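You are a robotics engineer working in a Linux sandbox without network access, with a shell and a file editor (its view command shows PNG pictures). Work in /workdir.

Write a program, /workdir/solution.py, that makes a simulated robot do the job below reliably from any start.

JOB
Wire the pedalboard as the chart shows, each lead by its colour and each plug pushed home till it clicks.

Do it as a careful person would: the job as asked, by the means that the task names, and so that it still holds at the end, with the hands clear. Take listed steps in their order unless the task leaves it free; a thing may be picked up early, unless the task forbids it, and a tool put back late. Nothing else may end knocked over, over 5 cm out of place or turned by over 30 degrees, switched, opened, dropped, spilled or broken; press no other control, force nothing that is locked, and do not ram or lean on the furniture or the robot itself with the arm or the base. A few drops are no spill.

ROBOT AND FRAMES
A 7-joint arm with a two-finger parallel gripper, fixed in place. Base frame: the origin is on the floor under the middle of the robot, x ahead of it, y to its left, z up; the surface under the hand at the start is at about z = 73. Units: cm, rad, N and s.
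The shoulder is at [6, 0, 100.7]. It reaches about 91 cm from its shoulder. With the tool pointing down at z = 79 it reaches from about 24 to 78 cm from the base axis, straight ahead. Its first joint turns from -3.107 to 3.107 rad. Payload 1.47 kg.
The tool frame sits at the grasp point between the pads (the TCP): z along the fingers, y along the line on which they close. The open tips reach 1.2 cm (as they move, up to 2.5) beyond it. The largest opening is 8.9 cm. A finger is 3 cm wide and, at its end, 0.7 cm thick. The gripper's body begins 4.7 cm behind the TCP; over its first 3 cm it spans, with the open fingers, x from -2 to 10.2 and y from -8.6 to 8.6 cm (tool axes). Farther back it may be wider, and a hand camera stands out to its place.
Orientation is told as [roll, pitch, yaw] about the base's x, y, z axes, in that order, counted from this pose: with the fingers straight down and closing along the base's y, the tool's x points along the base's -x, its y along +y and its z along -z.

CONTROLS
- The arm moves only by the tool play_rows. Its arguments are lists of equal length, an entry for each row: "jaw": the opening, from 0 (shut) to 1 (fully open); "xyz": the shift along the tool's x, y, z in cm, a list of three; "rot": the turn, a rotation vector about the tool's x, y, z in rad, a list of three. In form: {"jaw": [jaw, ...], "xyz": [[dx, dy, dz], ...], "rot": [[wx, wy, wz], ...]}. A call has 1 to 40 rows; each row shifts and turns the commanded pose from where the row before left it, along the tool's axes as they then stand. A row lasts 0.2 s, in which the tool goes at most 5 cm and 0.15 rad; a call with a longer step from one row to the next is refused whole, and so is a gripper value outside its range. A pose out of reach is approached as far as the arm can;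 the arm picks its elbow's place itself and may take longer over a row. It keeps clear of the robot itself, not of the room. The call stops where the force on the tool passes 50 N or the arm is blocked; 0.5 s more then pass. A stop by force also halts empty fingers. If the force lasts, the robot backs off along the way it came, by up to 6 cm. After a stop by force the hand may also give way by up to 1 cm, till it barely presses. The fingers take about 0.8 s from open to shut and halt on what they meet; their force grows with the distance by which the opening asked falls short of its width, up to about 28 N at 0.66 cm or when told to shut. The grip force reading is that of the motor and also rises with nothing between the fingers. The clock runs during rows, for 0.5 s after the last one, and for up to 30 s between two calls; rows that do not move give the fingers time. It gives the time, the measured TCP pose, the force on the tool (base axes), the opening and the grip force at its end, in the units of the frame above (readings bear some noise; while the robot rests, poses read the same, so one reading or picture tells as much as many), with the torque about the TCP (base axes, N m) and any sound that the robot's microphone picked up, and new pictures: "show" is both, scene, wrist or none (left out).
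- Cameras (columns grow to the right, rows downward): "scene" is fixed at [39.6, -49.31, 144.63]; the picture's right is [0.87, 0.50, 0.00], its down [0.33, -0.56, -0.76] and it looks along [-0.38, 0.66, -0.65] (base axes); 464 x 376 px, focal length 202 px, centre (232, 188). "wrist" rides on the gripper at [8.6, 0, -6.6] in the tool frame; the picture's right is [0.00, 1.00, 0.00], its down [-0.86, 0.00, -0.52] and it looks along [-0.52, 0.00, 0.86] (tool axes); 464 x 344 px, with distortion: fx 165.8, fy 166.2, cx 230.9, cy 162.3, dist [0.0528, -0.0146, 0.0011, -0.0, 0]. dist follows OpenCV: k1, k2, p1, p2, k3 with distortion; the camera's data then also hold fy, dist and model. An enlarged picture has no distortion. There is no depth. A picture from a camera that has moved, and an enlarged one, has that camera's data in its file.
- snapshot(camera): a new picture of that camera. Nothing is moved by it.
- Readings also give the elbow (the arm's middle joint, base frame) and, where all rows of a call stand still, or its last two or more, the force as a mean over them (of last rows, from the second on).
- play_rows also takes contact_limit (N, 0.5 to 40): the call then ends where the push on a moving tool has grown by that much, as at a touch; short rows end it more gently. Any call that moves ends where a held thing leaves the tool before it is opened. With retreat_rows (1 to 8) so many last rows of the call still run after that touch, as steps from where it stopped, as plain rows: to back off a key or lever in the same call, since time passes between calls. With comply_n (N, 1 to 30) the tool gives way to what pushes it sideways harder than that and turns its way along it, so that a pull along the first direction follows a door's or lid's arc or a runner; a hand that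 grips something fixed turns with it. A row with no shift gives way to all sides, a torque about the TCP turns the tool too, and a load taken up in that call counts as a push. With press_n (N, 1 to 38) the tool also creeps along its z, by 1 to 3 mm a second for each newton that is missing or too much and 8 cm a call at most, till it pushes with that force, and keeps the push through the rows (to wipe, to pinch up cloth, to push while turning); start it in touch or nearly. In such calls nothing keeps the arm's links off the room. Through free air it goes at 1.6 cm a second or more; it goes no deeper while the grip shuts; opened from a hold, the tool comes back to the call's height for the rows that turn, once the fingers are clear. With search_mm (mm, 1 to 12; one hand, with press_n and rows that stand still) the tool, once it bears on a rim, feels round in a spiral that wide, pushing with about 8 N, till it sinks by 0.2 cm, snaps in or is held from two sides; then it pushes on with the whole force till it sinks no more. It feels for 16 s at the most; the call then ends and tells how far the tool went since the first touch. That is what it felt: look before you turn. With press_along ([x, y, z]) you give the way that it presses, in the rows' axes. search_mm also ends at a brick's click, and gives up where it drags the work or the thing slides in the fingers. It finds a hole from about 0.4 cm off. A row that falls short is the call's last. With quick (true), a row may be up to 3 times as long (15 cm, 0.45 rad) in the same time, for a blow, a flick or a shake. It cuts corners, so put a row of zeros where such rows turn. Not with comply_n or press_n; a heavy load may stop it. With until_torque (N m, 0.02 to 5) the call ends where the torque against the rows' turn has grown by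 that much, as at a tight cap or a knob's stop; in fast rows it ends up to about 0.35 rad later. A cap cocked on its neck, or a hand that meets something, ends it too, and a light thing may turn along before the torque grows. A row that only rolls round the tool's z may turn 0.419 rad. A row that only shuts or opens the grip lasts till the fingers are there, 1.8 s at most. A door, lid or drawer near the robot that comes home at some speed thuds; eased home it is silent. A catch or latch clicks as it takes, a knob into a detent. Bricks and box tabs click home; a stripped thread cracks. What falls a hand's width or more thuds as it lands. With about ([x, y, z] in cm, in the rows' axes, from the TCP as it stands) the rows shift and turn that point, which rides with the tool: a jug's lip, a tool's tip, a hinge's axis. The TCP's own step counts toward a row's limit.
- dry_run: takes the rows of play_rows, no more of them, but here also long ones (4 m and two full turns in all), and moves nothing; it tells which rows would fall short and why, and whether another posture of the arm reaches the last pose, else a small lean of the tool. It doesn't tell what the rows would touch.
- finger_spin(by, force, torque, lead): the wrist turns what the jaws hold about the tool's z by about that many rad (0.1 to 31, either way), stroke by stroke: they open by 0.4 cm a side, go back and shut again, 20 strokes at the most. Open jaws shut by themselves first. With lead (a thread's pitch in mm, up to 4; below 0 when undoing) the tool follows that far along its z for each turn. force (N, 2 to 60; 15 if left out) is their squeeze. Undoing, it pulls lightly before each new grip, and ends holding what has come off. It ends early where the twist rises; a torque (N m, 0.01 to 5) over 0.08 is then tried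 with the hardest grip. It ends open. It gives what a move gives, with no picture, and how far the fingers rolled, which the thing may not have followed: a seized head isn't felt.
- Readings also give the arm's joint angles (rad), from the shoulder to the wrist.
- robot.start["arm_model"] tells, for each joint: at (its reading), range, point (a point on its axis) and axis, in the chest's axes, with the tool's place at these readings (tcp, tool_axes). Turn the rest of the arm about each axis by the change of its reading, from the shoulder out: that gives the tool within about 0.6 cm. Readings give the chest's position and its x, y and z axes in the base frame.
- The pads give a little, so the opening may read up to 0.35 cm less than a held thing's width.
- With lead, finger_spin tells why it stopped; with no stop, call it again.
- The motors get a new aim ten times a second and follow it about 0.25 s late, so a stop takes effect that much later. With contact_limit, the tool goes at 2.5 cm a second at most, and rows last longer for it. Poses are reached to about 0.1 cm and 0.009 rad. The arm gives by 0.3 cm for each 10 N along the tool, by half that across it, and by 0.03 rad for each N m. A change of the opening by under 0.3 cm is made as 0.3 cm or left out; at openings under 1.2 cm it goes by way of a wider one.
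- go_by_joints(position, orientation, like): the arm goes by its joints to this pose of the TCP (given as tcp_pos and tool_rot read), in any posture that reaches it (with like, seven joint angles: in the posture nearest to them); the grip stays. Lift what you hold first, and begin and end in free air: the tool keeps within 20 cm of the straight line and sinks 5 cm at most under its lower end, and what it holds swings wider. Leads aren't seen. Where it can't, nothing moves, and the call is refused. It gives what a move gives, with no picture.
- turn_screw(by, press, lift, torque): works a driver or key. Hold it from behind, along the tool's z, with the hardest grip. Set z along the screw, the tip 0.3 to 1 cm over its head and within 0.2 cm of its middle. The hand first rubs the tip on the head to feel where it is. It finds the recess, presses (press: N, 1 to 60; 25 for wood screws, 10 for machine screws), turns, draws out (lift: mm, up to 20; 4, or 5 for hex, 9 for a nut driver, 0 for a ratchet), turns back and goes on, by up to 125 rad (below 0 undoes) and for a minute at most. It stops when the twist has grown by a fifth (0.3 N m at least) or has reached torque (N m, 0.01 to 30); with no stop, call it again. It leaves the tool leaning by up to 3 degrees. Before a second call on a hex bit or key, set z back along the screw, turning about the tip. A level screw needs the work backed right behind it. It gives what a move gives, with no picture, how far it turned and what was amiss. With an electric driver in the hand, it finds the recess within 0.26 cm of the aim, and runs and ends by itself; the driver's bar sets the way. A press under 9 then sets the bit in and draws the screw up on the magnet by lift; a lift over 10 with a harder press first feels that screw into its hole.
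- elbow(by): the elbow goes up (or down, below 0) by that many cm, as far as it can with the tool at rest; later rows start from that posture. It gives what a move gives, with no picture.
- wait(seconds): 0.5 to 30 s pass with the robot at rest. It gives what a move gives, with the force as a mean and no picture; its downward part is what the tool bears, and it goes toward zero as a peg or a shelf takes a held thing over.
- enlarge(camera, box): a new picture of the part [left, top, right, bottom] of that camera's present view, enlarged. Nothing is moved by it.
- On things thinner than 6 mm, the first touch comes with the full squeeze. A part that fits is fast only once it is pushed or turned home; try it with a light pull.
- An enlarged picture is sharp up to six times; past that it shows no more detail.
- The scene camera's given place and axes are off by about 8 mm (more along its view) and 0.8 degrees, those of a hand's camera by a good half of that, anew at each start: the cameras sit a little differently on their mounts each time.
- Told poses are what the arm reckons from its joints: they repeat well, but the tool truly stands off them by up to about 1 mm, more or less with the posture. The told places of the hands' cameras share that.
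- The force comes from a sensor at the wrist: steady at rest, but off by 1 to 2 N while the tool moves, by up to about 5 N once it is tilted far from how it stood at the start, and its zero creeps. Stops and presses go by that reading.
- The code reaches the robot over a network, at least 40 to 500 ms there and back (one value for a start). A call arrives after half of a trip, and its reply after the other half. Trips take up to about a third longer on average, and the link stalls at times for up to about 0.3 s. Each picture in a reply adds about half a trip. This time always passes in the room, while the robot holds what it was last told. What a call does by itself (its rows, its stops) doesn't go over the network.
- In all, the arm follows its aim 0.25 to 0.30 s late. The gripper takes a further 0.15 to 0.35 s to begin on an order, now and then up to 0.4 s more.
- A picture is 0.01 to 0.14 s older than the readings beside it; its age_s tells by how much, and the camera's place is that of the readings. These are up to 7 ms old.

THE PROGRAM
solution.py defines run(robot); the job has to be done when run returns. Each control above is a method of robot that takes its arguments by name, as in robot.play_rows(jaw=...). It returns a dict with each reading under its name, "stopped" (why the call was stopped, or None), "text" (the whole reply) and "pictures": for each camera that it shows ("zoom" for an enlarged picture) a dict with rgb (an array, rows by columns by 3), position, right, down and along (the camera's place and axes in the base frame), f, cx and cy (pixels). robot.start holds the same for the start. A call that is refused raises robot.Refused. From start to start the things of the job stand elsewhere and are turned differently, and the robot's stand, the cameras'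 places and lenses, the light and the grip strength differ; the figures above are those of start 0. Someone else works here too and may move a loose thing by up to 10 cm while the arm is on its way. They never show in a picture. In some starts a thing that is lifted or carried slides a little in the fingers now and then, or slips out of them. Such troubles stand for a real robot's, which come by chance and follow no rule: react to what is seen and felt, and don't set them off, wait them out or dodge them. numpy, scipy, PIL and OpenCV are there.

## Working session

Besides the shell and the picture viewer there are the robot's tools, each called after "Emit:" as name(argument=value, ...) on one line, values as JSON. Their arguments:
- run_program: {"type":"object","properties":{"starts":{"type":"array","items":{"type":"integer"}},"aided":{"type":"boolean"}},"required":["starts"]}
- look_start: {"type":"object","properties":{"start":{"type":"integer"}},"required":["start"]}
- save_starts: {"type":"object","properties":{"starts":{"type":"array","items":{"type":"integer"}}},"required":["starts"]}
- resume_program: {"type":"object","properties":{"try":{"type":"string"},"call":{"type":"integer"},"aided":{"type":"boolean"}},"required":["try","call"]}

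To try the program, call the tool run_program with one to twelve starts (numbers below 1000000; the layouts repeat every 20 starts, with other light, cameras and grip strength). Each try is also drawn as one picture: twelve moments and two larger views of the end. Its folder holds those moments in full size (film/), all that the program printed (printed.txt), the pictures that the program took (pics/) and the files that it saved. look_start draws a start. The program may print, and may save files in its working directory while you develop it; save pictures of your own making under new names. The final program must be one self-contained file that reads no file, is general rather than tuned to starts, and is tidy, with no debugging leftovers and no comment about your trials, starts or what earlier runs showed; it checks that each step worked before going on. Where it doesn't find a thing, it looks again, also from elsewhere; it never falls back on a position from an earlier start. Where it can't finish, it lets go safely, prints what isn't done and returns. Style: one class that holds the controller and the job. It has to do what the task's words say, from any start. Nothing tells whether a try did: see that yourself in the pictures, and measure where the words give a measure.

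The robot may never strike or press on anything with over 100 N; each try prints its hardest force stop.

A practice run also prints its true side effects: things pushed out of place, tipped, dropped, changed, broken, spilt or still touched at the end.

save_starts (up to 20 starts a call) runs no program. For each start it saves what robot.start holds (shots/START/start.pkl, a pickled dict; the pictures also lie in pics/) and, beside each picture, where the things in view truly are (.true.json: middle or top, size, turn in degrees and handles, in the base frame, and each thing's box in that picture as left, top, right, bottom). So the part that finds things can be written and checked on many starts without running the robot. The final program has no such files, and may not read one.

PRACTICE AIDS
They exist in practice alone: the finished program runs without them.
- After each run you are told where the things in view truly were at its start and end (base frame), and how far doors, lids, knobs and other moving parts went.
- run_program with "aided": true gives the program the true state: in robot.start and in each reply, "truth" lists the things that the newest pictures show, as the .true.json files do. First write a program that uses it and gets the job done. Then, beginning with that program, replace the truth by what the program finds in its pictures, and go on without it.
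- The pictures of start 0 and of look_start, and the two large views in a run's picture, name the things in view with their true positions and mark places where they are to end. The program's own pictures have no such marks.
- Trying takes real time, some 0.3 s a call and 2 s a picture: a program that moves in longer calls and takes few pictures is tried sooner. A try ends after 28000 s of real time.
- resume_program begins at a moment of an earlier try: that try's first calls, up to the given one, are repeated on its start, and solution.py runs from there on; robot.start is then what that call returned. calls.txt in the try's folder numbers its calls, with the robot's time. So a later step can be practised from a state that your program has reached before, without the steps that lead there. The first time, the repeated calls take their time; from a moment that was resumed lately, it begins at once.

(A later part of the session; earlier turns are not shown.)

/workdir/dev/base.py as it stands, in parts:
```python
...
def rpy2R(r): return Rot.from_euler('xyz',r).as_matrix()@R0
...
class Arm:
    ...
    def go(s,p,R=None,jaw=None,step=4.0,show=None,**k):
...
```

```bash
cd /workdir; ls runs/002_start8 runs/002_start8/pics; head -c 3500 runs/002_start8/printed.txt; cat runs/002_start8/calls.txt
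```

```text
runs/002_start8:
calls.txt
film
film.png
pics
printed.txt
solution.py

runs/002_start8/pics:
000_scene.json
000_scene.png
000_wrist.json
000_wrist.png
001_scene.json
001_scene.png
001_wrist.json
001_wrist.png
002_wrist.json
002_wrist.png
003_zoom.json
003_zoom.png
004_wrist.json
004_wrist.png
005_zoom.json
005_zoom.png
006_wrist.json
006_wrist.png
008_zoom.json
008_zoom.png
009_wrist.json
009_wrist.png
010_wrist.json
010_wrist.png
011_zoom.json
011_zoom.png
012_wrist.json
012_wrist.png
013_zoom.json
013_zoom.png
015_wrist.json
015_wrist.png
017_wrist.json
017_wrist.png
018_scene.json
018_scene.png
019_zoom.json
019_zoom.png
/workdir/runs/002_start8 ['.link', 'solution.py', 'printed.txt', 'pics'] True
go [ 46  10 100] -> time: 1.5 | tcp_pos: [46.03, 10.01, 99.99] | tool_rot: [-0.002, 0.004, 0.002] | wrist_force: [-0.2, 0.0, 0.2] | torque: [0.01, -0.03, -0.01] | opening: 8.88 | grasp_force: 0.1 | joint angles: [1.567, -0.56, -1.101, 2.138, -0.511, 1.319, -2.466] | elbow: [10.6, -13.59, 126.8] | joints allow a turn about the tool's z of: [5.934, -1.047] | chest position: [-0.02, 0.0, 100.72] | chest axes: [[1.0, 0.0, 0.0], [0.0, 1.0, 0.0], [0.0, 0.0, 1.0]]
go [52 10 97] -> time: 3.5 | tcp_pos: [51.99, 9.97, 97.07] | tool_rot: [-0.004, -0.599, -0.003] | wrist_force: [0.0, -0.1, 0.3] | torque: [0.0, 0.08, 0.07] | opening: 8.88 | grasp_force: 0.1 | joint angles: [1.262, -0.527, -0.981, 2.494, -1.134, 0.618, -2.061] | elbow: [6.4, -12.99, 127.51] | joints allow a turn about the tool's z of: [6.283, -1.047] | chest position: [-0.02, 0.0, 100.72] | chest axes: [[1.0, 0.0, 0.0], [0.0, 1.0, 0.0], [0.0, 0.0, 1.0]]
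2.21 times; it has an f, cx and cy of its own {'position': array([41.03, 10.04, 97.61]), 'right': array([ 5.e-03,  1.e+00, -1.e-04]), 'down': array([ 0.414 , -0.0019,  0.9103]), 'along': array([ 0.9102, -0.0046, -0.414 ]), 'f': 366.3, 'cx': 223.3, 'cy': 136.4, 'age_s': 0.045} (348, 464, 3)
go [50 10 88] -> time: 5.2 | tcp_pos: [50.03, 10.06, 87.94] | tool_rot: [0.005, -0.306, 0.005] | wrist_force: [0.0, 0.1, 0.2] | torque: [-0.01, 0.05, 0.02] | opening: 8.88 | grasp_force: 0.0 | joint angles: [1.602, -0.394, -1.374, 2.47, -0.843, 0.597, -2.286] | elbow: [11.49, -10.12, 128.18] | joints allow a turn about the tool's z of: [5.76, -1.047] | chest position: [-0.02, 0.0, 100.72] | chest axes: [[1.0, 0.0, 0.0], [0.0, 1.0, 0.0], [0.0, 0.0, 1.0]]
go [49 10 82] -> time: 6.7 | tcp_pos: [49.01, 10.07, 82.03] | tool_rot: [0.0, -0.297, 0.0] | wrist_force: [0.0, 0.2, -0.1] | torque: [-0.03, 0.02, 0.02] | opening: 8.88 | grasp_force: 0.1 | joint angles: [1.963, -0.297, -1.798, 2.519, -0.939, 0.401, -2.18] | elbow: [14.4, -7.01, 128.4] | joints allow a turn about the tool's z of: [5.585, -1.047] | chest position: [-0.02, 0.0, 100.72] | chest axes: [[1.0, 0.0, 0.0], [0.0, 1.0, 0.0], [0.0, 0.0, 1.0]]
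go [48 22 85] -> time: 8.6 | tcp_pos: [47.97, 21.96, 84.94] | tool_rot: [0.002, 0.002, -0.004] | wrist_force: [0.0, 0.0, 0.0] | torque: [-0.01, -0.02, 0.01] | opening: 8.88 | grasp_force: 0.1 | joint angles: [2.428, -0.541, -1.862, 2.152, -0.658, 0.934, -2.187] | elbow: [21.71, -6.91, 125.0] | joints allow a turn about the tool's z of: [5.585, -1.047] | chest position: [-0.02, 0.0, 100.72] | chest axes: [[1.0, 0.0001, 0.0], [-0.0001, 1.0, 0.0], [0.0, 0.0, 1.0]]
go [48 28 81] -> time: 10.0 | tcp_pos: [48.07, 28.02, 80.97] | tool_rot: [-0.003, -0.004, 0.0] | wrist_force: [-0.3, 0.2, 0.1] | torque: [-0.02, -0.04, 0.0] | opening: 8.88 | grasp_force: 0.1 | joint angles: [2.74, -0.66, -2.059, 2.044, -0.763, 0.908, -2.033] | elbow: [26.1, -3.5, 122.29] | joints allow a turn about the tool's z of: [5.236, -1.222] | chest position: [-0.02, 0.01, 100.72] | chest axes: [[1.0, 0.0001, 0.0], [-0.0001, 1.0, 0.0], [0.0, 0.0, 1.0]]
go [40 32 81] -> time: 11.7 | tcp_pos: [39.96, 31.92, 81.03] | tool_rot: [-0.002, 0.0, 0.0] | wrist_force: [-0.1, -0.1, -0.1] | torque: [0.01, -0.01, 0.01] | opening: 8.88 | grasp_force: 0.3 | joint angles: [2.772, -0.571, -1.972, 2.201, -0.731, 0.843, -1.869] | elbow: [24.09, -1.89, 124.2] | joints allow a turn about the tool's z of: [5.061, -1.396] | chest position:1 1.5 s play_rows
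2 3.5 s play_rows
3 3.8 s enlarge
4 5.2 s play_rows
5 5.5 s enlarge
6 6.7 s play_rows
7 7.0 s enlarge
8 8.6 s play_rows
9 10.0 s play_rows
10 10.3 s enlarge
11 11.7 s play_rows
12 12.0 s enlarge
13 14.0 s play_rows
14 15.8 s wait
15 15.9 s snapshot
16 16.2 s snapshot
17 16.4 s enlarge
```

```bash
cd /workdir; cat > dev/mont.py <<'EOF'
import sys,cv2,numpy as np,glob,os
def mont(files,out,cols=3,scale=1.0,labels=None):
    ims=[cv2.imread(f) if isinstance(f,str) else f for f in files]
    ims=[cv2.resize(i,None,fx=scale,fy=scale,interpolation=cv2.INTER_CUBIC) if scale!=1 else i.copy() for i in ims]
    H=max(i.shape[0] for i in ims);W=max(i.shape[1] for i in ims)
    rows=(len(ims)+cols-1)//cols
    M=np.zeros((rows*H,cols*W,3),np.uint8)
    for k,i in enumerate(ims):
        lab=labels[k] if labels else (os.path.basename(files[k])[:-4] if isinstance(files[k],str) else str(k))
        cv2.putText(i,lab,(4,16),0,0.5,(0,255,255),1)
        M[k//cols*H:k//cols*H+i.shape[0],k%cols*W:k%cols*W+i.shape[1]]=i
    cv2.imwrite(out,M)
if __name__=='__main__':
    mont(sys.argv[4:],sys.argv[1],int(sys.argv[2]),float(sys.argv[3]))
EOF
cd runs/002_start8/pics; python3 /workdir/dev/mont.py /workdir/dev/a.png 3 1.35 001_wrist.png 002_wrist.png 003_zoom.png 004_wrist.png 005_zoom.png 006_wrist.png 008_zoom.png 009_wrist.png 010_wrist.png;  python3 /workdir/dev/mont.py /workdir/dev/b.png 3 1.35 011_zoom.png 012_wrist.png 013_zoom.png 017_wrist.png 018_scene.png 019_zoom.png
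```

```text
(no output)
```

View /workdir/dev/a.png

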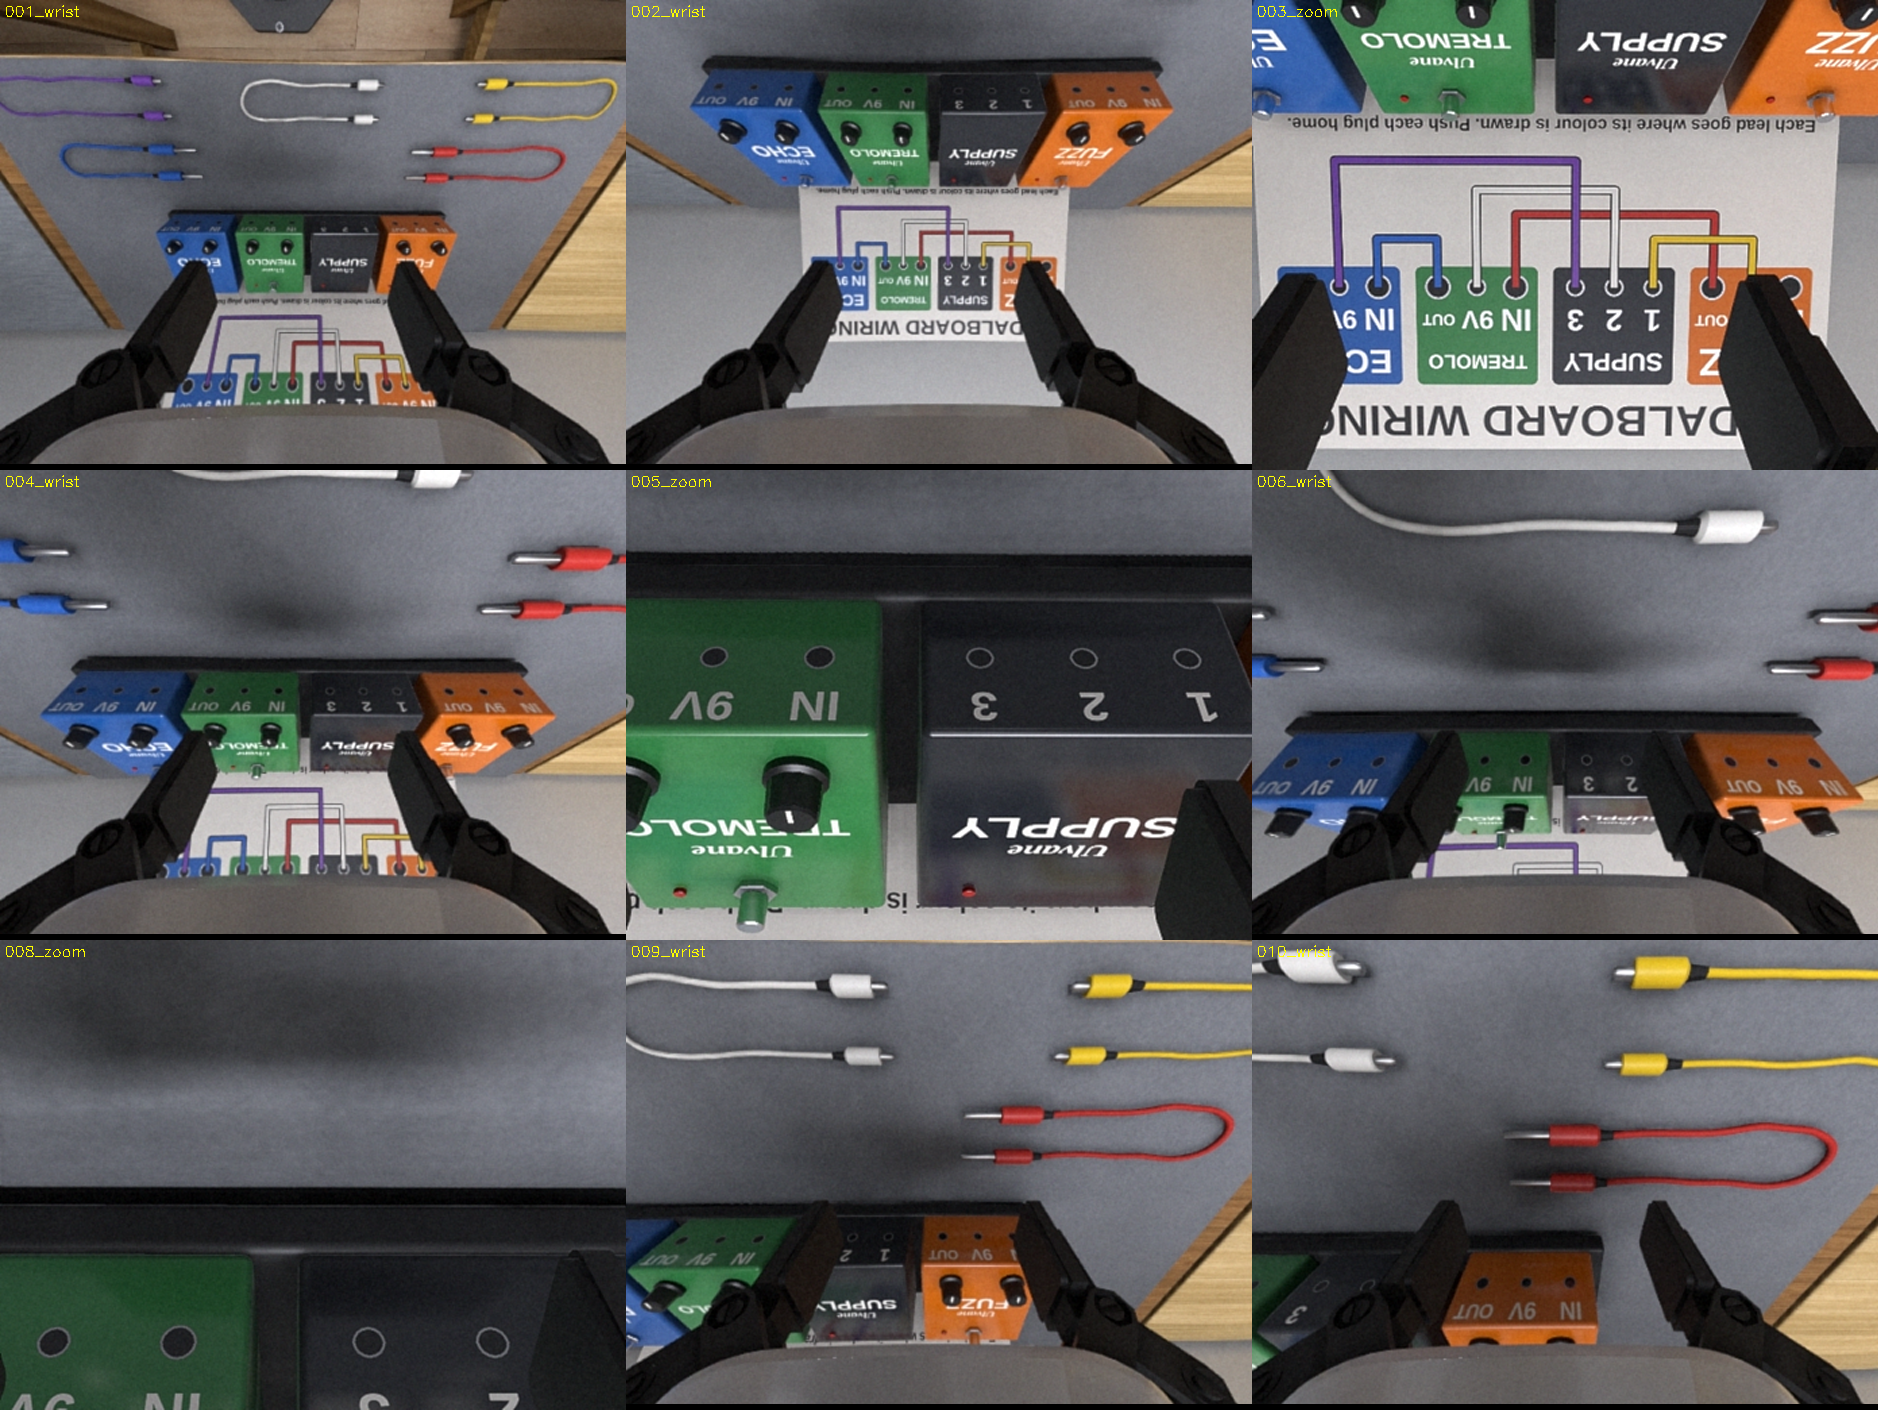

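View /workdir/dev/b.png

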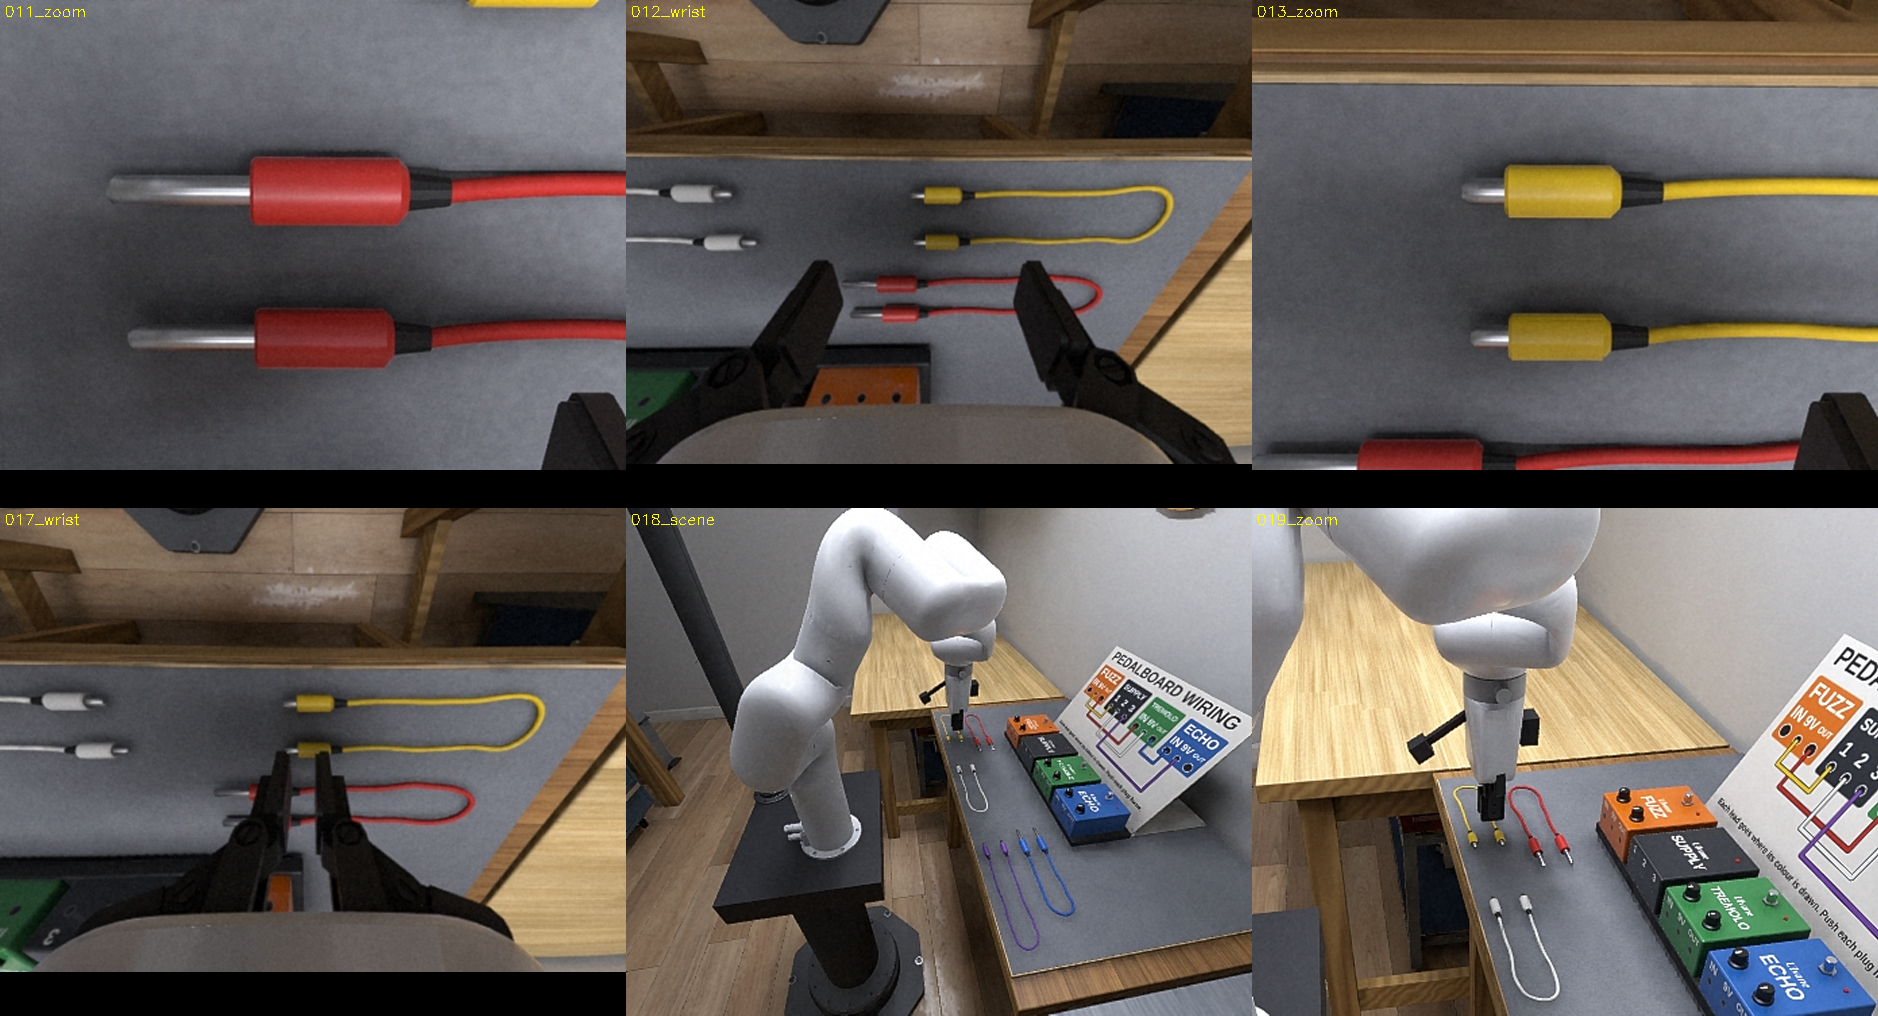

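```bash
cd /workdir; cat >> dev/base.py <<'EOF'
LOG=[]
def keep(tag,res,arm):
    for c,p in res['pictures'].items():
        LOG.append(dict(tag=tag,cam=c,pic=p,p=arm.p.copy(),R=arm.R.copy(),opening=arm.last['opening'],truth=res.get('truth')))
    pickle.dump(LOG,open('log.pkl','wb'))
EOF
cat dev/base.py > solution.py; cat >> solution.py <<'EOF'
def run(robot):
    a=Arm(robot)
    r=robot.go_by_joints(position=[42,10,100],orientation=[0,0,0],like=[0.25,-0.3,0,2.0,0,1.4,-2.9]); print(r['text']); print(r.keys())
    a.last=r; a.p=np.array(r['tcp_pos']); a.R=rpy2R(r['tool_rot'])
    def view(p,rpy,boxes,tag):
        a.go(p,rpy2R(rpy)); a.go(p,rpy2R(rpy),show='wrist'); keep(tag,a.last,a)
        for b in boxes: keep(tag,robot.enlarge(camera='wrist',box=b),a)
    B=[[20,70,242,235],[222,70,444,235]]
    view([52,10,88],[0,-0.3,0],B,'v0')
    view([52,20,86],[0,-0.2,0],B,'v1')
    view([52,0,86],[0,-0.2,0],B,'v2')
    view([53,14,87],[0,0,-0.7],B,'v3')
    view([53,6,87],[0,0,0.7],B,'v4')
    view([53,10,92],[0.35,-0.2,0],B,'v5')
    view([53,10,92],[-0.35,-0.2,0],B,'v6')
    view([56,10,95],[0,0.1,0],B,'v7')
    for j in [1.0,0.5,0.25,0.15,0.0]:
        a.go([49,8,79],rpy2R([0,0,0]),jaw=j); robot.wait(seconds=0.7); a.go([49,8,79],rpy2R([0,0,0]),show='wrist'); keep('f%.2f'%j,a.last,a)
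        keep('f%.2f'%j,robot.enlarge(camera='wrist',box=[130,160,330,308]),a)
        a.go([49,8,77.3],step=0.5)
        a.go([49,8,74.5],step=0.1,contact_limit=3)
        r=robot.wait(seconds=0.6); print('TOUCH',j,r['tcp_pos'],r['wrist_force'],r['opening'])
        a.p=np.array(r['tcp_pos'])
        a.go([49,8,79])
EOF
```

```text
(no output)
```

Emit:
run_program(starts=[8], aided=true)

```text
start 8: the program ran to its end; ended at 88 s after 73 calls; force stops 0; side effects: none; picture: runs/003_start8/film.png
truly, at the start (base frame, cm): red patch lead middle [47.6, 39.5, 74.3]; red jack plug middle [45.7, 28.0, 74.7], turned 73.0 degrees; red jack plug middle [49.5, 28.0, 74.7], turned 89.0 degrees; blue patch lead middle [47.6, -19.0, 74.3]; blue jack plug middle [45.7, -9.0, 74.7], turned 82.0 degrees; blue jack plug middle [49.5, -9.0, 74.7], turned 124.0 degrees; yellow power lead middle [39.6, 41.8, 74.2]; yellow power plug middle [37.7, 32.6, 74.5], turned 95.0 degrees; yellow power plug middle [41.5, 32.6, 74.5], turned 96.0 degrees; white power lead middle [39.6, 8.0, 74.2]; white power plug middle [37.7, 17.4, 74.5], turned 84.0 degrees; white power plug middle [41.5, 17.4, 74.5], turned 89.0 degrees; purple power lead middle [39.6, -20.5, 74.2]; purple power plug middle [37.7, -9.6, 74.5], turned 90.0 degrees; purple power plug middle [41.5, -9.6, 74.5], turned 90.0 degrees; pedalboard middle [61.6, 10.0, 78.4], turned -90.0 degrees
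truly, at the end (base frame, cm): red patch lead middle [47.6, 39.5, 74.3]; red jack plug middle [45.7, 28.0, 74.7], turned 73.0 degrees; red jack plug middle [49.5, 28.0, 74.7], turned 89.0 degrees; blue patch lead middle [47.6, -19.0, 74.3]; blue jack plug middle [45.7, -9.0, 74.7], turned 82.0 degrees; blue jack plug middle [49.5, -9.0, 74.7], turned 124.0 degrees; white power lead middle [39.6, 8.0, 74.2]; white power plug middle [37.7, 17.4, 74.5], turned 84.0 degrees; white power plug middle [41.5, 17.4, 74.5], turned 89.0 degrees; purple power lead middle [39.6, -20.5, 74.2]; purple power plug middle [37.7, -9.6, 74.5], turned 90.0 degrees; purple power plug middle [41.5, -9.6, 74.5], turned 90.0 degrees; pedalboard middle [61.6, 10.0, 78.4], turned -90.0 degrees; grey job board middle [61.6, 10.0, 73.5], turned -90.0 degrees; wiring chart middle [78.1, 10.0, 87.3], turned -90.0 degrees
]
go [49  8 79] -> time: 78.5 | tcp_pos: [48.98, 7.94, 79.0] | tool_rot: [0.0, 0.002, -0.002] | wrist_force: [-0.3, -0.1, 0.0] | torque: [0.01, -0.05, 0.0] | opening: 0.0 | grasp_force: 21.2 | joint angles: [-1.063, 0.654, 1.258, 2.3, -0.892, 0.84, -2.327] | elbow: [19.69, -14.28, 123.0] | joints allow a turn about the tool's z of: [5.934, -0.873] | chest position: [-0.02, 0.0, 100.72] | chest axes: [[1.0, 0.0, 0.0], [0.0, 1.0, 0.0], [0.0, 0.0, 1.0]]
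go [49  8 79] -> time: 80.8 | tcp_pos: [48.98, 7.94, 79.0] | tool_rot: [0.0, 0.002, -0.002] | wrist_force: [-0.2, 0.0, 0.1] | torque: [0.0, -0.03, 0.0] | opening: 0.0 | grasp_force: 21.6 | joint angles: [-1.063, 0.654, 1.258, 2.3, -0.892, 0.84, -2.327] | elbow: [19.69, -14.28, 123.0] | joints allow a turn about the tool's z of: [5.934, -0.873] | chest position: [-0.02, 0.0, 100.72] | chest axes: [[1.0, 0.0, 0.0], [0.0, 1.0, 0.0], [0.0, 0.0, 1.0]]
go [49.   8.  77.3] -> time: 82.6 | tcp_pos: [49.04, 8.11, 77.31] | tool_rot: [0.0, 0.002, -0.002] | wrist_force: [-0.2, -0.1, 0.3] | torque: [0.01, -0.03, 0.0] | opening: 0.0 | grasp_force: 21.4 | joint angles: [-1.011, 0.679, 1.194, 2.295, -0.935, 0.812, -2.299] | elbow: [20.68, -14.31, 122.3] | joints allow a turn about the tool's z of: [5.934, -0.873] | chest position: [-0.02, 0.0, 100.72] | chest axes: [[1.0, 0.0, 0.0], [0.0, 1.0, 0.0], [0.0, 0.0, 1.0]]
go [49.   8.  74.5] -> time: 85.5 | tcp_pos: [49.04, 8.11, 76.46] | tool_rot: [-0.002, -0.005, -0.004] | wrist_force: [-0.3, 0.1, 0.5] | torque: [-0.01, -0.03, 0.0] | opening: 0.0 | grasp_force: 21.8 | joint angles: [-0.988, 0.688, 1.161, 2.299, -0.965, 0.789, -2.278] | elbow: [21.19, -14.2, 122.01] | joints allow a turn about the tool's z of: [5.934, -0.873] | chest position: [-0.02, 0.0, 100.72] | chest axes: [[1.0, 0.0, 0.0], [0.0, 1.0, 0.0], [0.0, 0.0, 1.0]] | stopped in row 11: the force on the tool changed by as much as was asked; the commanded pose now lies on the row's line, as far along as the tool got
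TOUCH 0.0 [49.03, 8.1, 76.46] [-0.2, -0.1, 0.5] 0.0
go [49  8 79] -> time: 87.8 | tcp_pos: [48.94, 8.0, 78.92] | tool_rot: [-0.002, -0.007, -0.003] | wrist_force: [0.0, -0.2, 0.0] | torque: [0.03, -0.02, 0.0] | opening: 0.0 | grasp_force: 21.6 | joint angles: [-1.059, 0.644, 1.253, 2.307, -0.894, 0.826, -2.321] | elbow: [19.61, -13.99, 123.19] | joints allow a turn about the tool's z of: [5.934, -0.873] | chest position: [-0.02, 0.0, 100.72] | chest axes: [[1.0, 0.0, 0.0], [0.0, 1.0, 0.0], [0.0, 0.0, 1.0]]
```

```bash
cd /workdir/runs/003_start8; grep TOUCH printed.txt; head -16 printed.txt; grep '^go' printed.txt | cut -c1-100 | head -24; python3 -c "
import pickle,sys,json
sys.path.insert(0,'/workdir/dev')
from mont import mont
L=pickle.load(open('log.pkl','rb'))
T={}
for l in L:
    for t in l['truth'] or []:
        if 'lead' not in t['name'] and 'plug' not in t['name']: T[t['name']]=t
for t in T.values(): print(t)
print([t for t in L[0]['truth'] if 'lead' in t['name']][:1])
Z=[l for l in L if l['cam']=='zoom']
mont([l['pic']['rgb'][...,::-1] for l in Z],'/workdir/dev/a.png',5,0.8,[l['tag'] for l in Z])
"
```

```text
TOUCH 1.0 [48.99, 7.99, 75.23] [0.0, 0.3, 0.5] 8.88
TOUCH 0.5 [48.96, 7.97, 76.37] [-0.3, 0.2, 0.3] 4.4
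TOUCH 0.25 [48.97, 7.95, 76.5] [-0.4, 0.0, 0.3] 2.2
TOUCH 0.15 [49.0, 8.04, 76.5] [0.1, -0.4, 1.3] 1.32
TOUCH 0.0 [49.03, 8.1, 76.46] [-0.2, -0.1, 0.5] 0.0
time: 2.0
tcp_pos: [42.02, 9.99, 99.95]
tool_rot: [0.003, 0.002, 0.002]
wrist_force: [0.0, -0.1, 0.1]
torque: [0.01, -0.01, 0.0]
opening: 8.88
grasp_force: 0.1
joint angles: [0.302, -0.342, -0.028, 2.292, -0.007, 1.194, -2.866]
elbow: [1.4, -1.59, 130.1]
chest position: [-0.02, 0.0, 100.72]
chest axes: [[1.0, 0.0, 0.0], [0.0, 1.0, 0.0], [0.0, 0.0, 1.0]]
dict_keys(['stopped', 'text', 'time', 'tcp_pos', 'tool_rot', 'wrist_force', 'torque', 'opening', 'grasp_force', 'joint angles', 'elbow', 'chest position', 'chest axes', 'truth', 'pictures'])
go [52 10 88] -> time: 3.6 | tcp_pos: [51.99, 10.0, 88.14] | tool_rot: [0.0, -0.299, 0.002] | wrist_force: [0.0, 0.0, 0.0] | torque: [-0.01, 0.01, 0.03] | opening: 8.88 | grasp_force: 0.0 | joint angles: [0.262, -0.033, -0.037, 2.45, -0.161, 0.436, -2.782] | elbow: [10.2, 0.91, 130.21] | joints allow a turn about the tool's z of: [5.76, -0.175] | chest position: [-0.02, 0.0, 100.72] | chest axes: [[1.0, 0.0, 0.0], [0.0, 1.0, 0.0], [0.0, 0.0, 1.0]]
go [52 10 88] -> time: 4.5 | tcp_pos: [51.98, 9.99, 87.95] | tool_rot: [0.0, -0.302, 0.0] | wrist_force: [-0.2, -0.2, 0.1] | torque: [0.02, 0.01, 0.03] | opening: 8.88 | grasp_force: 0.0 | joint angles: [0.262, -0.031, -0.037, 2.457, -0.164, 0.426, -2.779] | elbow: [10.19, 0.89, 130.09] | joints allow a turn about the tool's z of: [5.76, -0.175] | chest position: [-0.02, 0.0, 100.72] | chest axes: [[1.0, 0.0, 0.0], [0.0, 1.0, 0.0], [0.0, 0.0, 1.0]]
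go [52 20 86] -> time: 6.4 | tcp_pos: [52.12, 20.01, 85.96] | tool_rot: [-0.005, -0.205, -0.006] | wrist_force: [-0.1, 0.0, 0.3] | torque: [0.01, 0.03, 0.01] | opening: 8.88 | grasp_force: 0.0 | joint angles: [0.365, 0.148, 0.068, 2.251, -0.19, 0.565, -2.553] | elbow: [14.81, 3.7, 128.89] | joints allow a turn about the tool's z of: [5.76, -0.524] | chest position: [-0.02, 0.0, 100.72] | chest axes: [[1.0, 0.0, 0.0], [0.0, 1.0, 0.0], [0.0, 0.0, 1.0]]
go [52 20 86] -> time: 7.4 | tcp_pos: [51.95, 20.04, 85.95] | tool_rot: [-0.003, -0.197, 0.004] | wrist_force: [0.0, -0.1, 0.0] | torque: [0.01, 0.02, 0.02] | opening: 8.88 | grasp_force: 0.1 | joint angles: [0.36, 0.147, 0.073, 2.253, -0.175, 0.571, -2.576] | elbow: [14.69, 3.7, 128.89] | joints allow a turn about the tool's z of: [5.76, -0.524] | chest position: [-0.02, 0.0, 100.72] | chest axes: [[1.0, 0.0, 0.0], [0.0, 1.0, 0.0], [0.0, 0.0, 1.0]]
go [52 10 88] -> time: 3.6 | tcp_pos: [51.99, 10.0, 88.14] | tool_rot: [0.0, -0.299, 0.002] | wrist_
go [52 10 88] -> time: 4.5 | tcp_pos: [51.98, 9.99, 87.95] | tool_rot: [0.0, -0.302, 0.0] | wrist_fo
go [52 20 86] -> time: 6.4 | tcp_pos: [52.12, 20.01, 85.96] | tool_rot: [-0.005, -0.205, -0.006] | w
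go [52 20 86] -> time: 7.4 | tcp_pos: [51.95, 20.04, 85.95] | tool_rot: [-0.003, -0.197, 0.004] | wr
go [52  0 86] -> time: 11.3 | tcp_pos: [51.97, -0.1, 85.92] | tool_rot: [0.009, -0.203, 0.006] | wri
go [52  0 86] -> time: 12.2 | tcp_pos: [52.0, 0.04, 86.0] | tool_rot: [-0.005, -0.199, -0.007] | wri
go [53 14 87] -> time: 14.8 | tcp_pos: [53.02, 13.97, 87.07] | tool_rot: [-0.005, 0.002, -0.702] | w
go [53 14 87] -> time: 15.7 | tcp_pos: [53.03, 13.98, 87.01] | tool_rot: [0.004, 0.005, -0.7] | wris
go [53  6 87] -> time: 19.4 | tcp_pos: [53.0, 5.98, 86.98] | tool_rot: [-0.005, 0.0, 0.7] | wrist_fo
go [53  6 87] -> time: 20.4 | tcp_pos: [53.01, 6.02, 87.0] | tool_rot: [-0.003, -0.002, 0.701] | wri
go [53 10 92] -> time: 22.9 | tcp_pos: [52.91, 10.02, 92.0] | tool_rot: [0.353, -0.198, -0.002] | wr
go [53 10 92] -> time: 23.9 | tcp_pos: [53.04, 10.0, 92.05] | tool_rot: [0.353, -0.198, -0.002] | wr
go [53 10 92] -> time: 26.5 | tcp_pos: [53.04, 10.05, 91.96] | tool_rot: [-0.351, -0.202, 0.003] | w
go [53 10 92] -> time: 27.5 | tcp_pos: [52.99, 9.92, 92.03] | tool_rot: [-0.351, -0.202, 0.003] | wr
go [56 10 95] -> time: 29.6 | tcp_pos: [55.96, 10.1, 94.9] | tool_rot: [-0.002, 0.103, -0.002] | wri
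go [56 10 95] -> time: 30.6 | tcp_pos: [56.06, 9.91, 95.05] | tool_rot: [-0.003, 0.103, -0.003] | wr
go [49  8 79] -> time: 33.3 | tcp_pos: [48.97, 8.1, 78.99] | tool_rot: [0.002, -0.002, 0.005] | wris
go [49  8 79] -> time: 35.7 | tcp_pos: [49.09, 7.99, 79.01] | tool_rot: [0.002, -0.002, -0.003] | wr
go [49.   8.  77.3] -> time: 37.6 | tcp_pos: [49.01, 7.96, 77.24] | tool_rot: [0.002, -0.002, -0.003
go [49.   8.  74.5] -> time: 42.7 | tcp_pos: [48.99, 7.99, 75.23] | tool_rot: [0.002, -0.002, -0.003
go [49  8 79] -> time: 44.9 | tcp_pos: [48.97, 8.0, 78.95] | tool_rot: [0.002, -0.004, -0.003] | wri
go [49  8 79] -> time: 46.4 | tcp_pos: [49.04, 7.98, 79.09] | tool_rot: [0.002, 0.0, -0.002] | wrist
go [49  8 79] -> time: 48.7 | tcp_pos: [49.03, 7.98, 78.97] | tool_rot: [0.002, 0.0, -0.002] | wrist
go [49.   8.  77.3] -> time: 50.6 | tcp_pos: [48.93, 8.03, 77.25] | tool_rot: [0.002, 0.002, -0.004]
{'name': 'pedalboard', 'centre': [61.6, 10.0, 78.4], 'size': [43.6, 13.2, 8.9], 'yaw': -90.0, 'tilt': 0, 'foot_top_z': [74.0, 82.9]}
{'name': 'grey job board', 'centre': [61.6, 10.0, 73.5], 'size': [84.0, 52.5, 1.0], 'yaw': -90.0, 'tilt': 0, 'foot_top_z': [73.0, 74.0]}
{'name': 'wiring chart', 'centre': [78.1, 10.0, 87.3], 'size': [42.0, 19.0, 26.5], 'yaw': -90.0, 'tilt': 0, 'foot_top_z': [74.0, 100.5]}
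[{'name': 'red patch lead', 'centre': [47.6, 39.5, 74.3], 'corners': [[46.5, 46.1, 74.2], [45.7, 31.5, 74.7], [49.5, 31.5, 74.7], [49.1, 45.9, 74.2]], 'top_z': 74.7}]
```

View /workdir/dev/a.png

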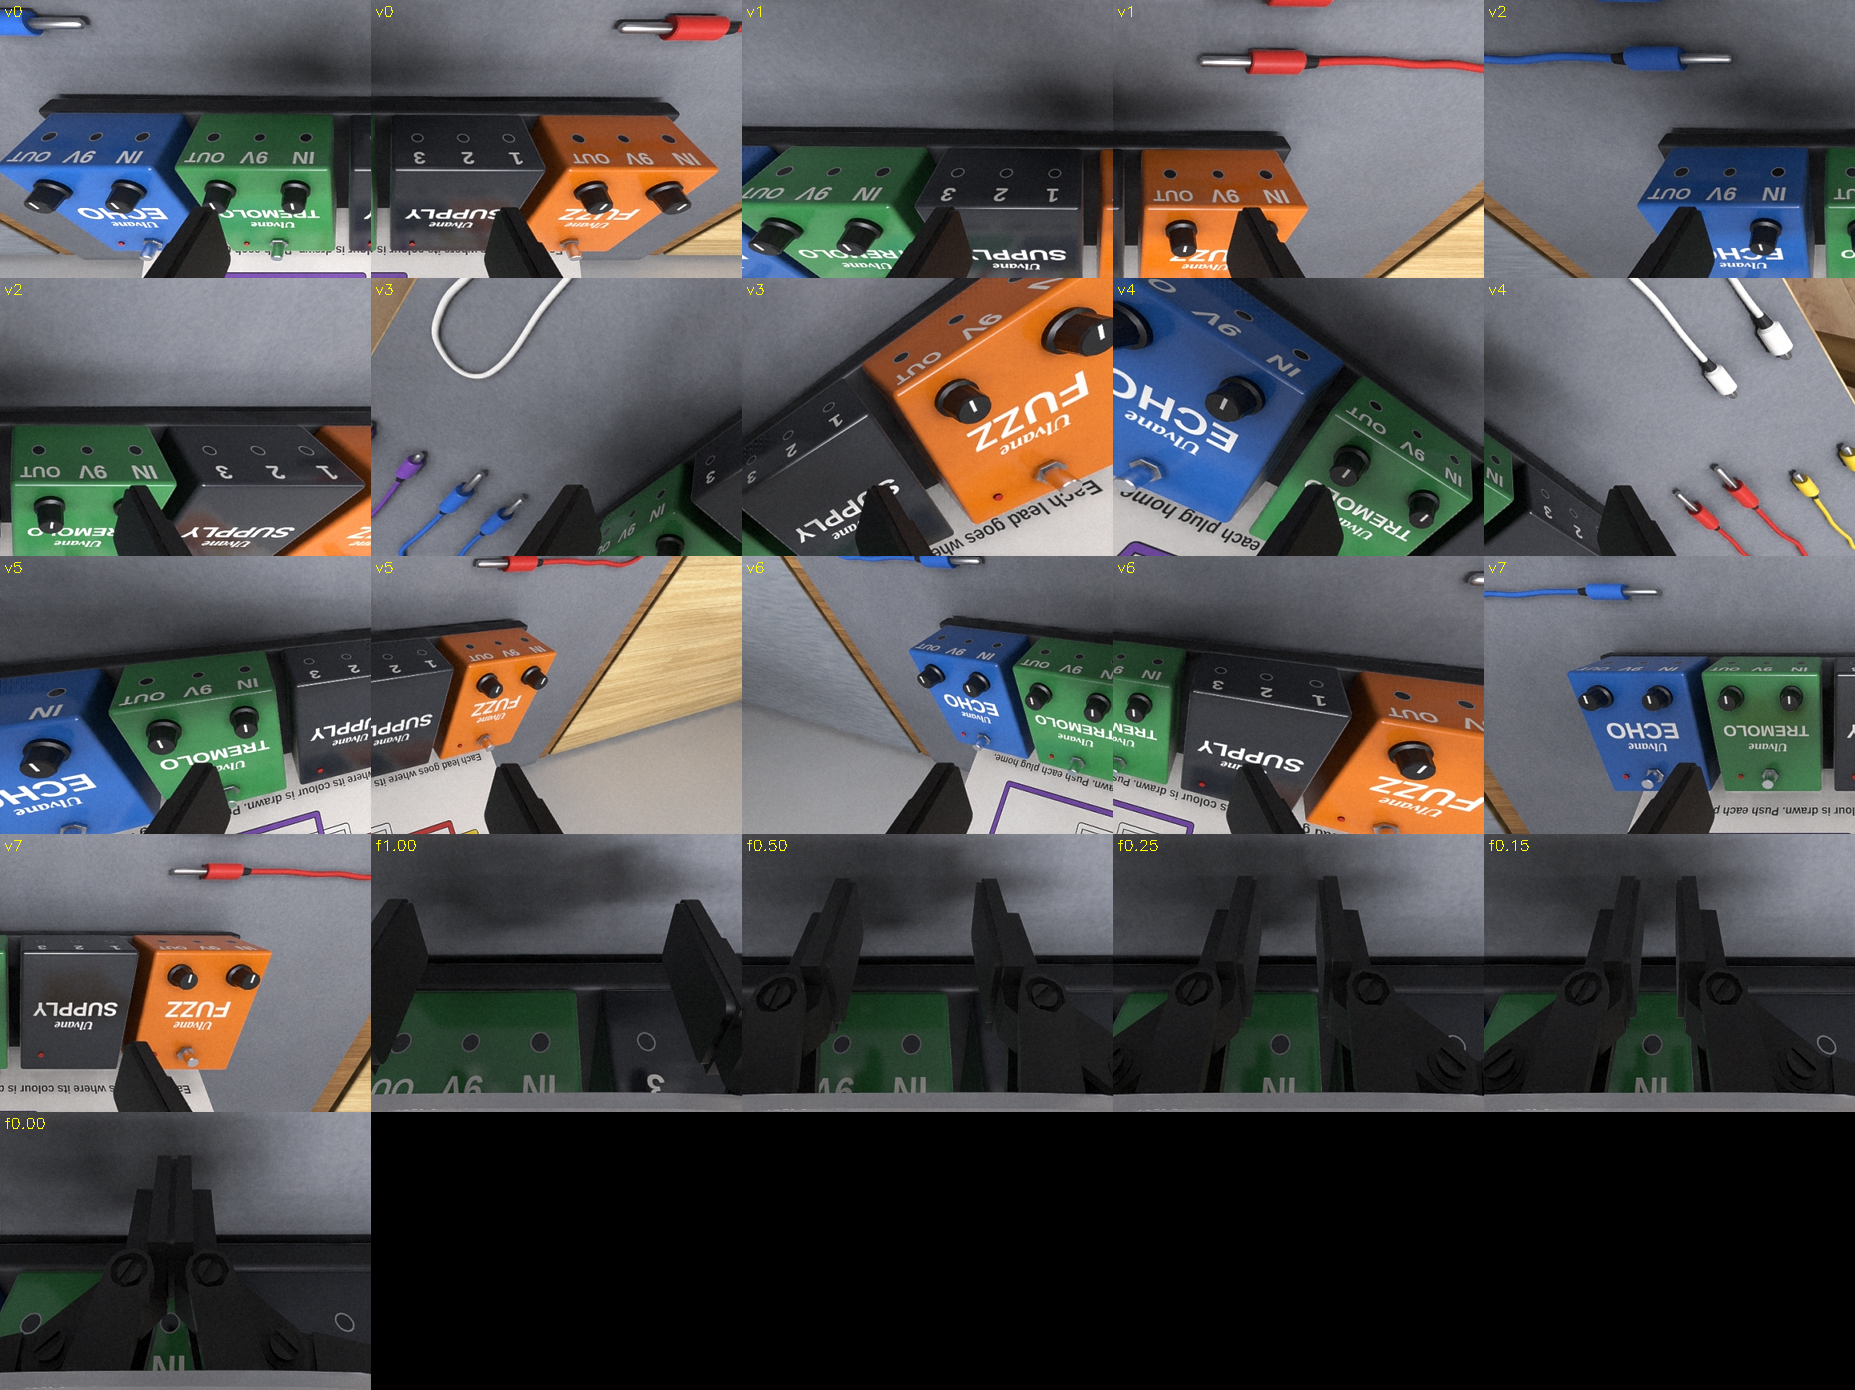

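```bash
cd /workdir; cat > dev/geo1.py <<'EOF'
import pickle,sys,numpy as np,cv2
sys.path.insert(0,'/workdir/dev')
from mont import mont
from scipy.optimize import least_squares
from scipy.spatial.transform import Rotation as Rot
L=pickle.load(open('runs/003_start8/log.pkl','rb'))
Z=[l for l in L if l['cam']=='zoom']
# seeds from montage: (tile, socket index from FUZZ IN=0 .. ECHO OUT=11, x, y)
S=[(0,11,49,136),(0,10,96,136),(0,9,142,136),(0,8,214,137),(0,7,260,137),(0,6,305,137),
(1,5,417,138),(1,4,463,138),(1,3,508,138),(1,2,578,138),(1,1,624,138),(1,0,668,139),
(2,8,785,172),(2,7,834,172),(2,6,884,172),(2,5,958,172),(2,4,1006,173),(2,3,1055,173),
(3,2,1170,174),(3,1,1218,174),(3,0,1266,174),(4,11,1682,172),(4,10,1730,172),(4,9,1777,172),
(5,8,38,450),(5,7,87,450),(5,6,135,450),(5,5,210,450),(5,4,258,450),(5,3,306,450),
(7,2,902,357),(7,1,957,319),(7,3,829,407),(8,9,1301,354),(8,10,1243,315),(8,8,1376,405),(8,7,1418,434),
(10,9,56,691),(10,8,147,681),(10,7,197,675),(10,6,243,669),(10,5,309,661),(13,3,1316,683),(13,4,1266,677),(13,5,1221,671),(13,2,1403,695),
(16,7,470,1043),(16,6,540,1043),(16,5,646,1042),(20,7,31,1323),(20,5,344,1322)]
def proj(pic,P,mt,l):
    Rc=np.array([pic['right'],pic['down'],pic['along']]).T; U,_,V=np.linalg.svd(Rc); Rc=U@V
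    c=pic['position']+l['R']@mt[:3]; Rc=Rc@Rot.from_rotvec(mt[3:]).as_matrix()
    q=(P-c)@Rc
    return np.stack([pic['f']*q[...,0]/q[...,2]+pic['cx'],pic['f']*q[...,1]/q[...,2]+pic['cy']],-1)
obs=[(t,k,(np.array([x-371*(t%5),y-278*(t//5)])+0.5)/0.8-0.5) for t,k,x,y in S]
def res(x,obs):
    P=x[6:].reshape(12,3)
    return np.concatenate([proj(Z[t]['pic'],P[k],x[:6],Z[t])-u for t,k,u in obs]+[x[:3]/0.5,x[3:6]/0.01])
x=np.r_[np.zeros(6),np.array([[56,29-3.4*k,78] for k in range(12)]).ravel()]
x=least_squares(res,x,args=(obs,)).x
for it in range(2):
    P=x[6:].reshape(12,3); new=[];T=[]
    for t,k,u in obs:
        g=np.arange(-40,41)*0.02
        G=P[k]+np.stack([np.zeros((81,81)),-g[None,:]+0*g[:,None],-g[:,None]+0*g[None,:]],-1)
        m=proj(Z[t]['pic'],G,x[:6],Z[t]).astype(np.float32)
        im=cv2.remap(Z[t]['pic']['rgb'],m[...,0],m[...,1],cv2.INTER_CUBIC); T.append(im[...,::-1])
        gr=im.min(2).astype(np.float32)
        best=None
        for r in np.arange(0.28,0.42,0.01):
            gg=np.arange(-26,27)*0.02; rr=np.hypot(gg[:,None],gg[None,:])
            tp=np.exp(-((rr-r)/0.04)**2).astype(np.float32)
            s=cv2.matchTemplate(gr,tp,cv2.TM_CCOEFF_NORMED); _,v,_,lo=cv2.minMaxLoc(s)
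            if best is None or v>best[0]: best=(v,r,lo)
        v,r,lo=best
        new.append((t,k,m[lo[1]+26,lo[0]+26]))
        if it: print(t,k,round(v,2),round(r,2),end=' | ')
    obs=new
    r=least_squares(res,x,args=(obs,)); x=r.x
    print('\nrms',np.sqrt(np.mean(r.fun**2)),x[:6].round(4)); print(x[6:].reshape(12,3).round(3))
mont(T,'dev/a.png',13,1.5,[str(o[1]) for o in obs])
EOF
python3 dev/geo1.py
```

```text
rms 2.34497621557686 [-1.3556  0.3319 -0.8132  0.0718  0.0099 -0.0026]
[[54.793 28.632 79.054]
 [55.016 25.87  78.883]
 [54.993 22.838 78.901]
 [55.03  18.252 78.764]
 [55.106 15.226 78.739]
 [54.447 12.86  79.085]
 [55.104  7.709 78.657]
 [54.946  4.239 78.826]
 [55.063  1.68  78.703]
 [55.04  -2.915 78.765]
 [55.144 -6.004 78.713]
 [54.9   -8.797 78.85 ]]
0 11 0.75 0.41 | 0 10 0.8 0.38 | 0 9 0.78 0.41 | 0 8 0.76 0.41 | 0 7 0.24 0.28 | 0 6 0.73 0.41 | 1 5 0.23 0.41 | 1 4 0.88 0.38 | 1 3 0.87 0.37 | 1 2 0.74 0.41 | 1 1 0.76 0.38 | 1 0 0.71 0.41 | 2 8 0.74 0.41 | 2 7 0.23 0.3 | 2 6 0.75 0.41 | 2 5 0.78 0.35 | 2 4 0.91 0.37 | 2 3 0.89 0.37 | 3 2 0.82 0.41 | 3 1 0.84 0.37 | 3 0 0.82 0.41 | 4 11 0.84 0.41 | 4 10 0.85 0.37 | 4 9 0.82 0.41 | 5 8 0.77 0.41 | 5 7 0.42 0.41 | 5 6 0.77 0.41 | 5 5 0.27 0.3 | 5 4 0.86 0.37 | 5 3 0.83 0.37 | 7 2 0.73 0.41 | 7 1 0.76 0.38 | 7 3 0.83 0.38 | 8 9 0.77 0.41 | 8 10 0.77 0.38 | 8 8 0.68 0.41 | 8 7 0.21 0.41 | 10 9 0.74 0.41 | 10 8 0.68 0.41 | 10 7 0.22 0.34 | 10 6 0.2 0.38 | 10 5 0.21 0.41 | 13 3 0.82 0.37 | 13 4 0.78 0.38 | 13 5 0.23 0.36 | 13 2 0.74 0.41 | 16 7 0.23 0.38 | 16 6 0.9 0.4 | 16 5 0.21 0.29 | 20 7 0.19 0.28 | 20 5 0.27 0.32 | 
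rms 2.1114977127171195 [-0.8845  0.3018 -0.6685  0.0444  0.0108 -0.0024]
[[54.766 28.661 79.087]
 [54.987 25.867 78.905]
 [54.945 22.844 78.947]
 [54.961 18.248 78.866]
 [54.986 15.271 78.822]
 [54.18  12.841 79.286]
 [55.077  7.694 78.748]
 [54.967  4.184 78.903]
 [55.     1.672 78.777]
 [55.019 -2.948 78.794]
 [55.117 -6.026 78.717]
 [54.919 -8.891 78.831]]
```

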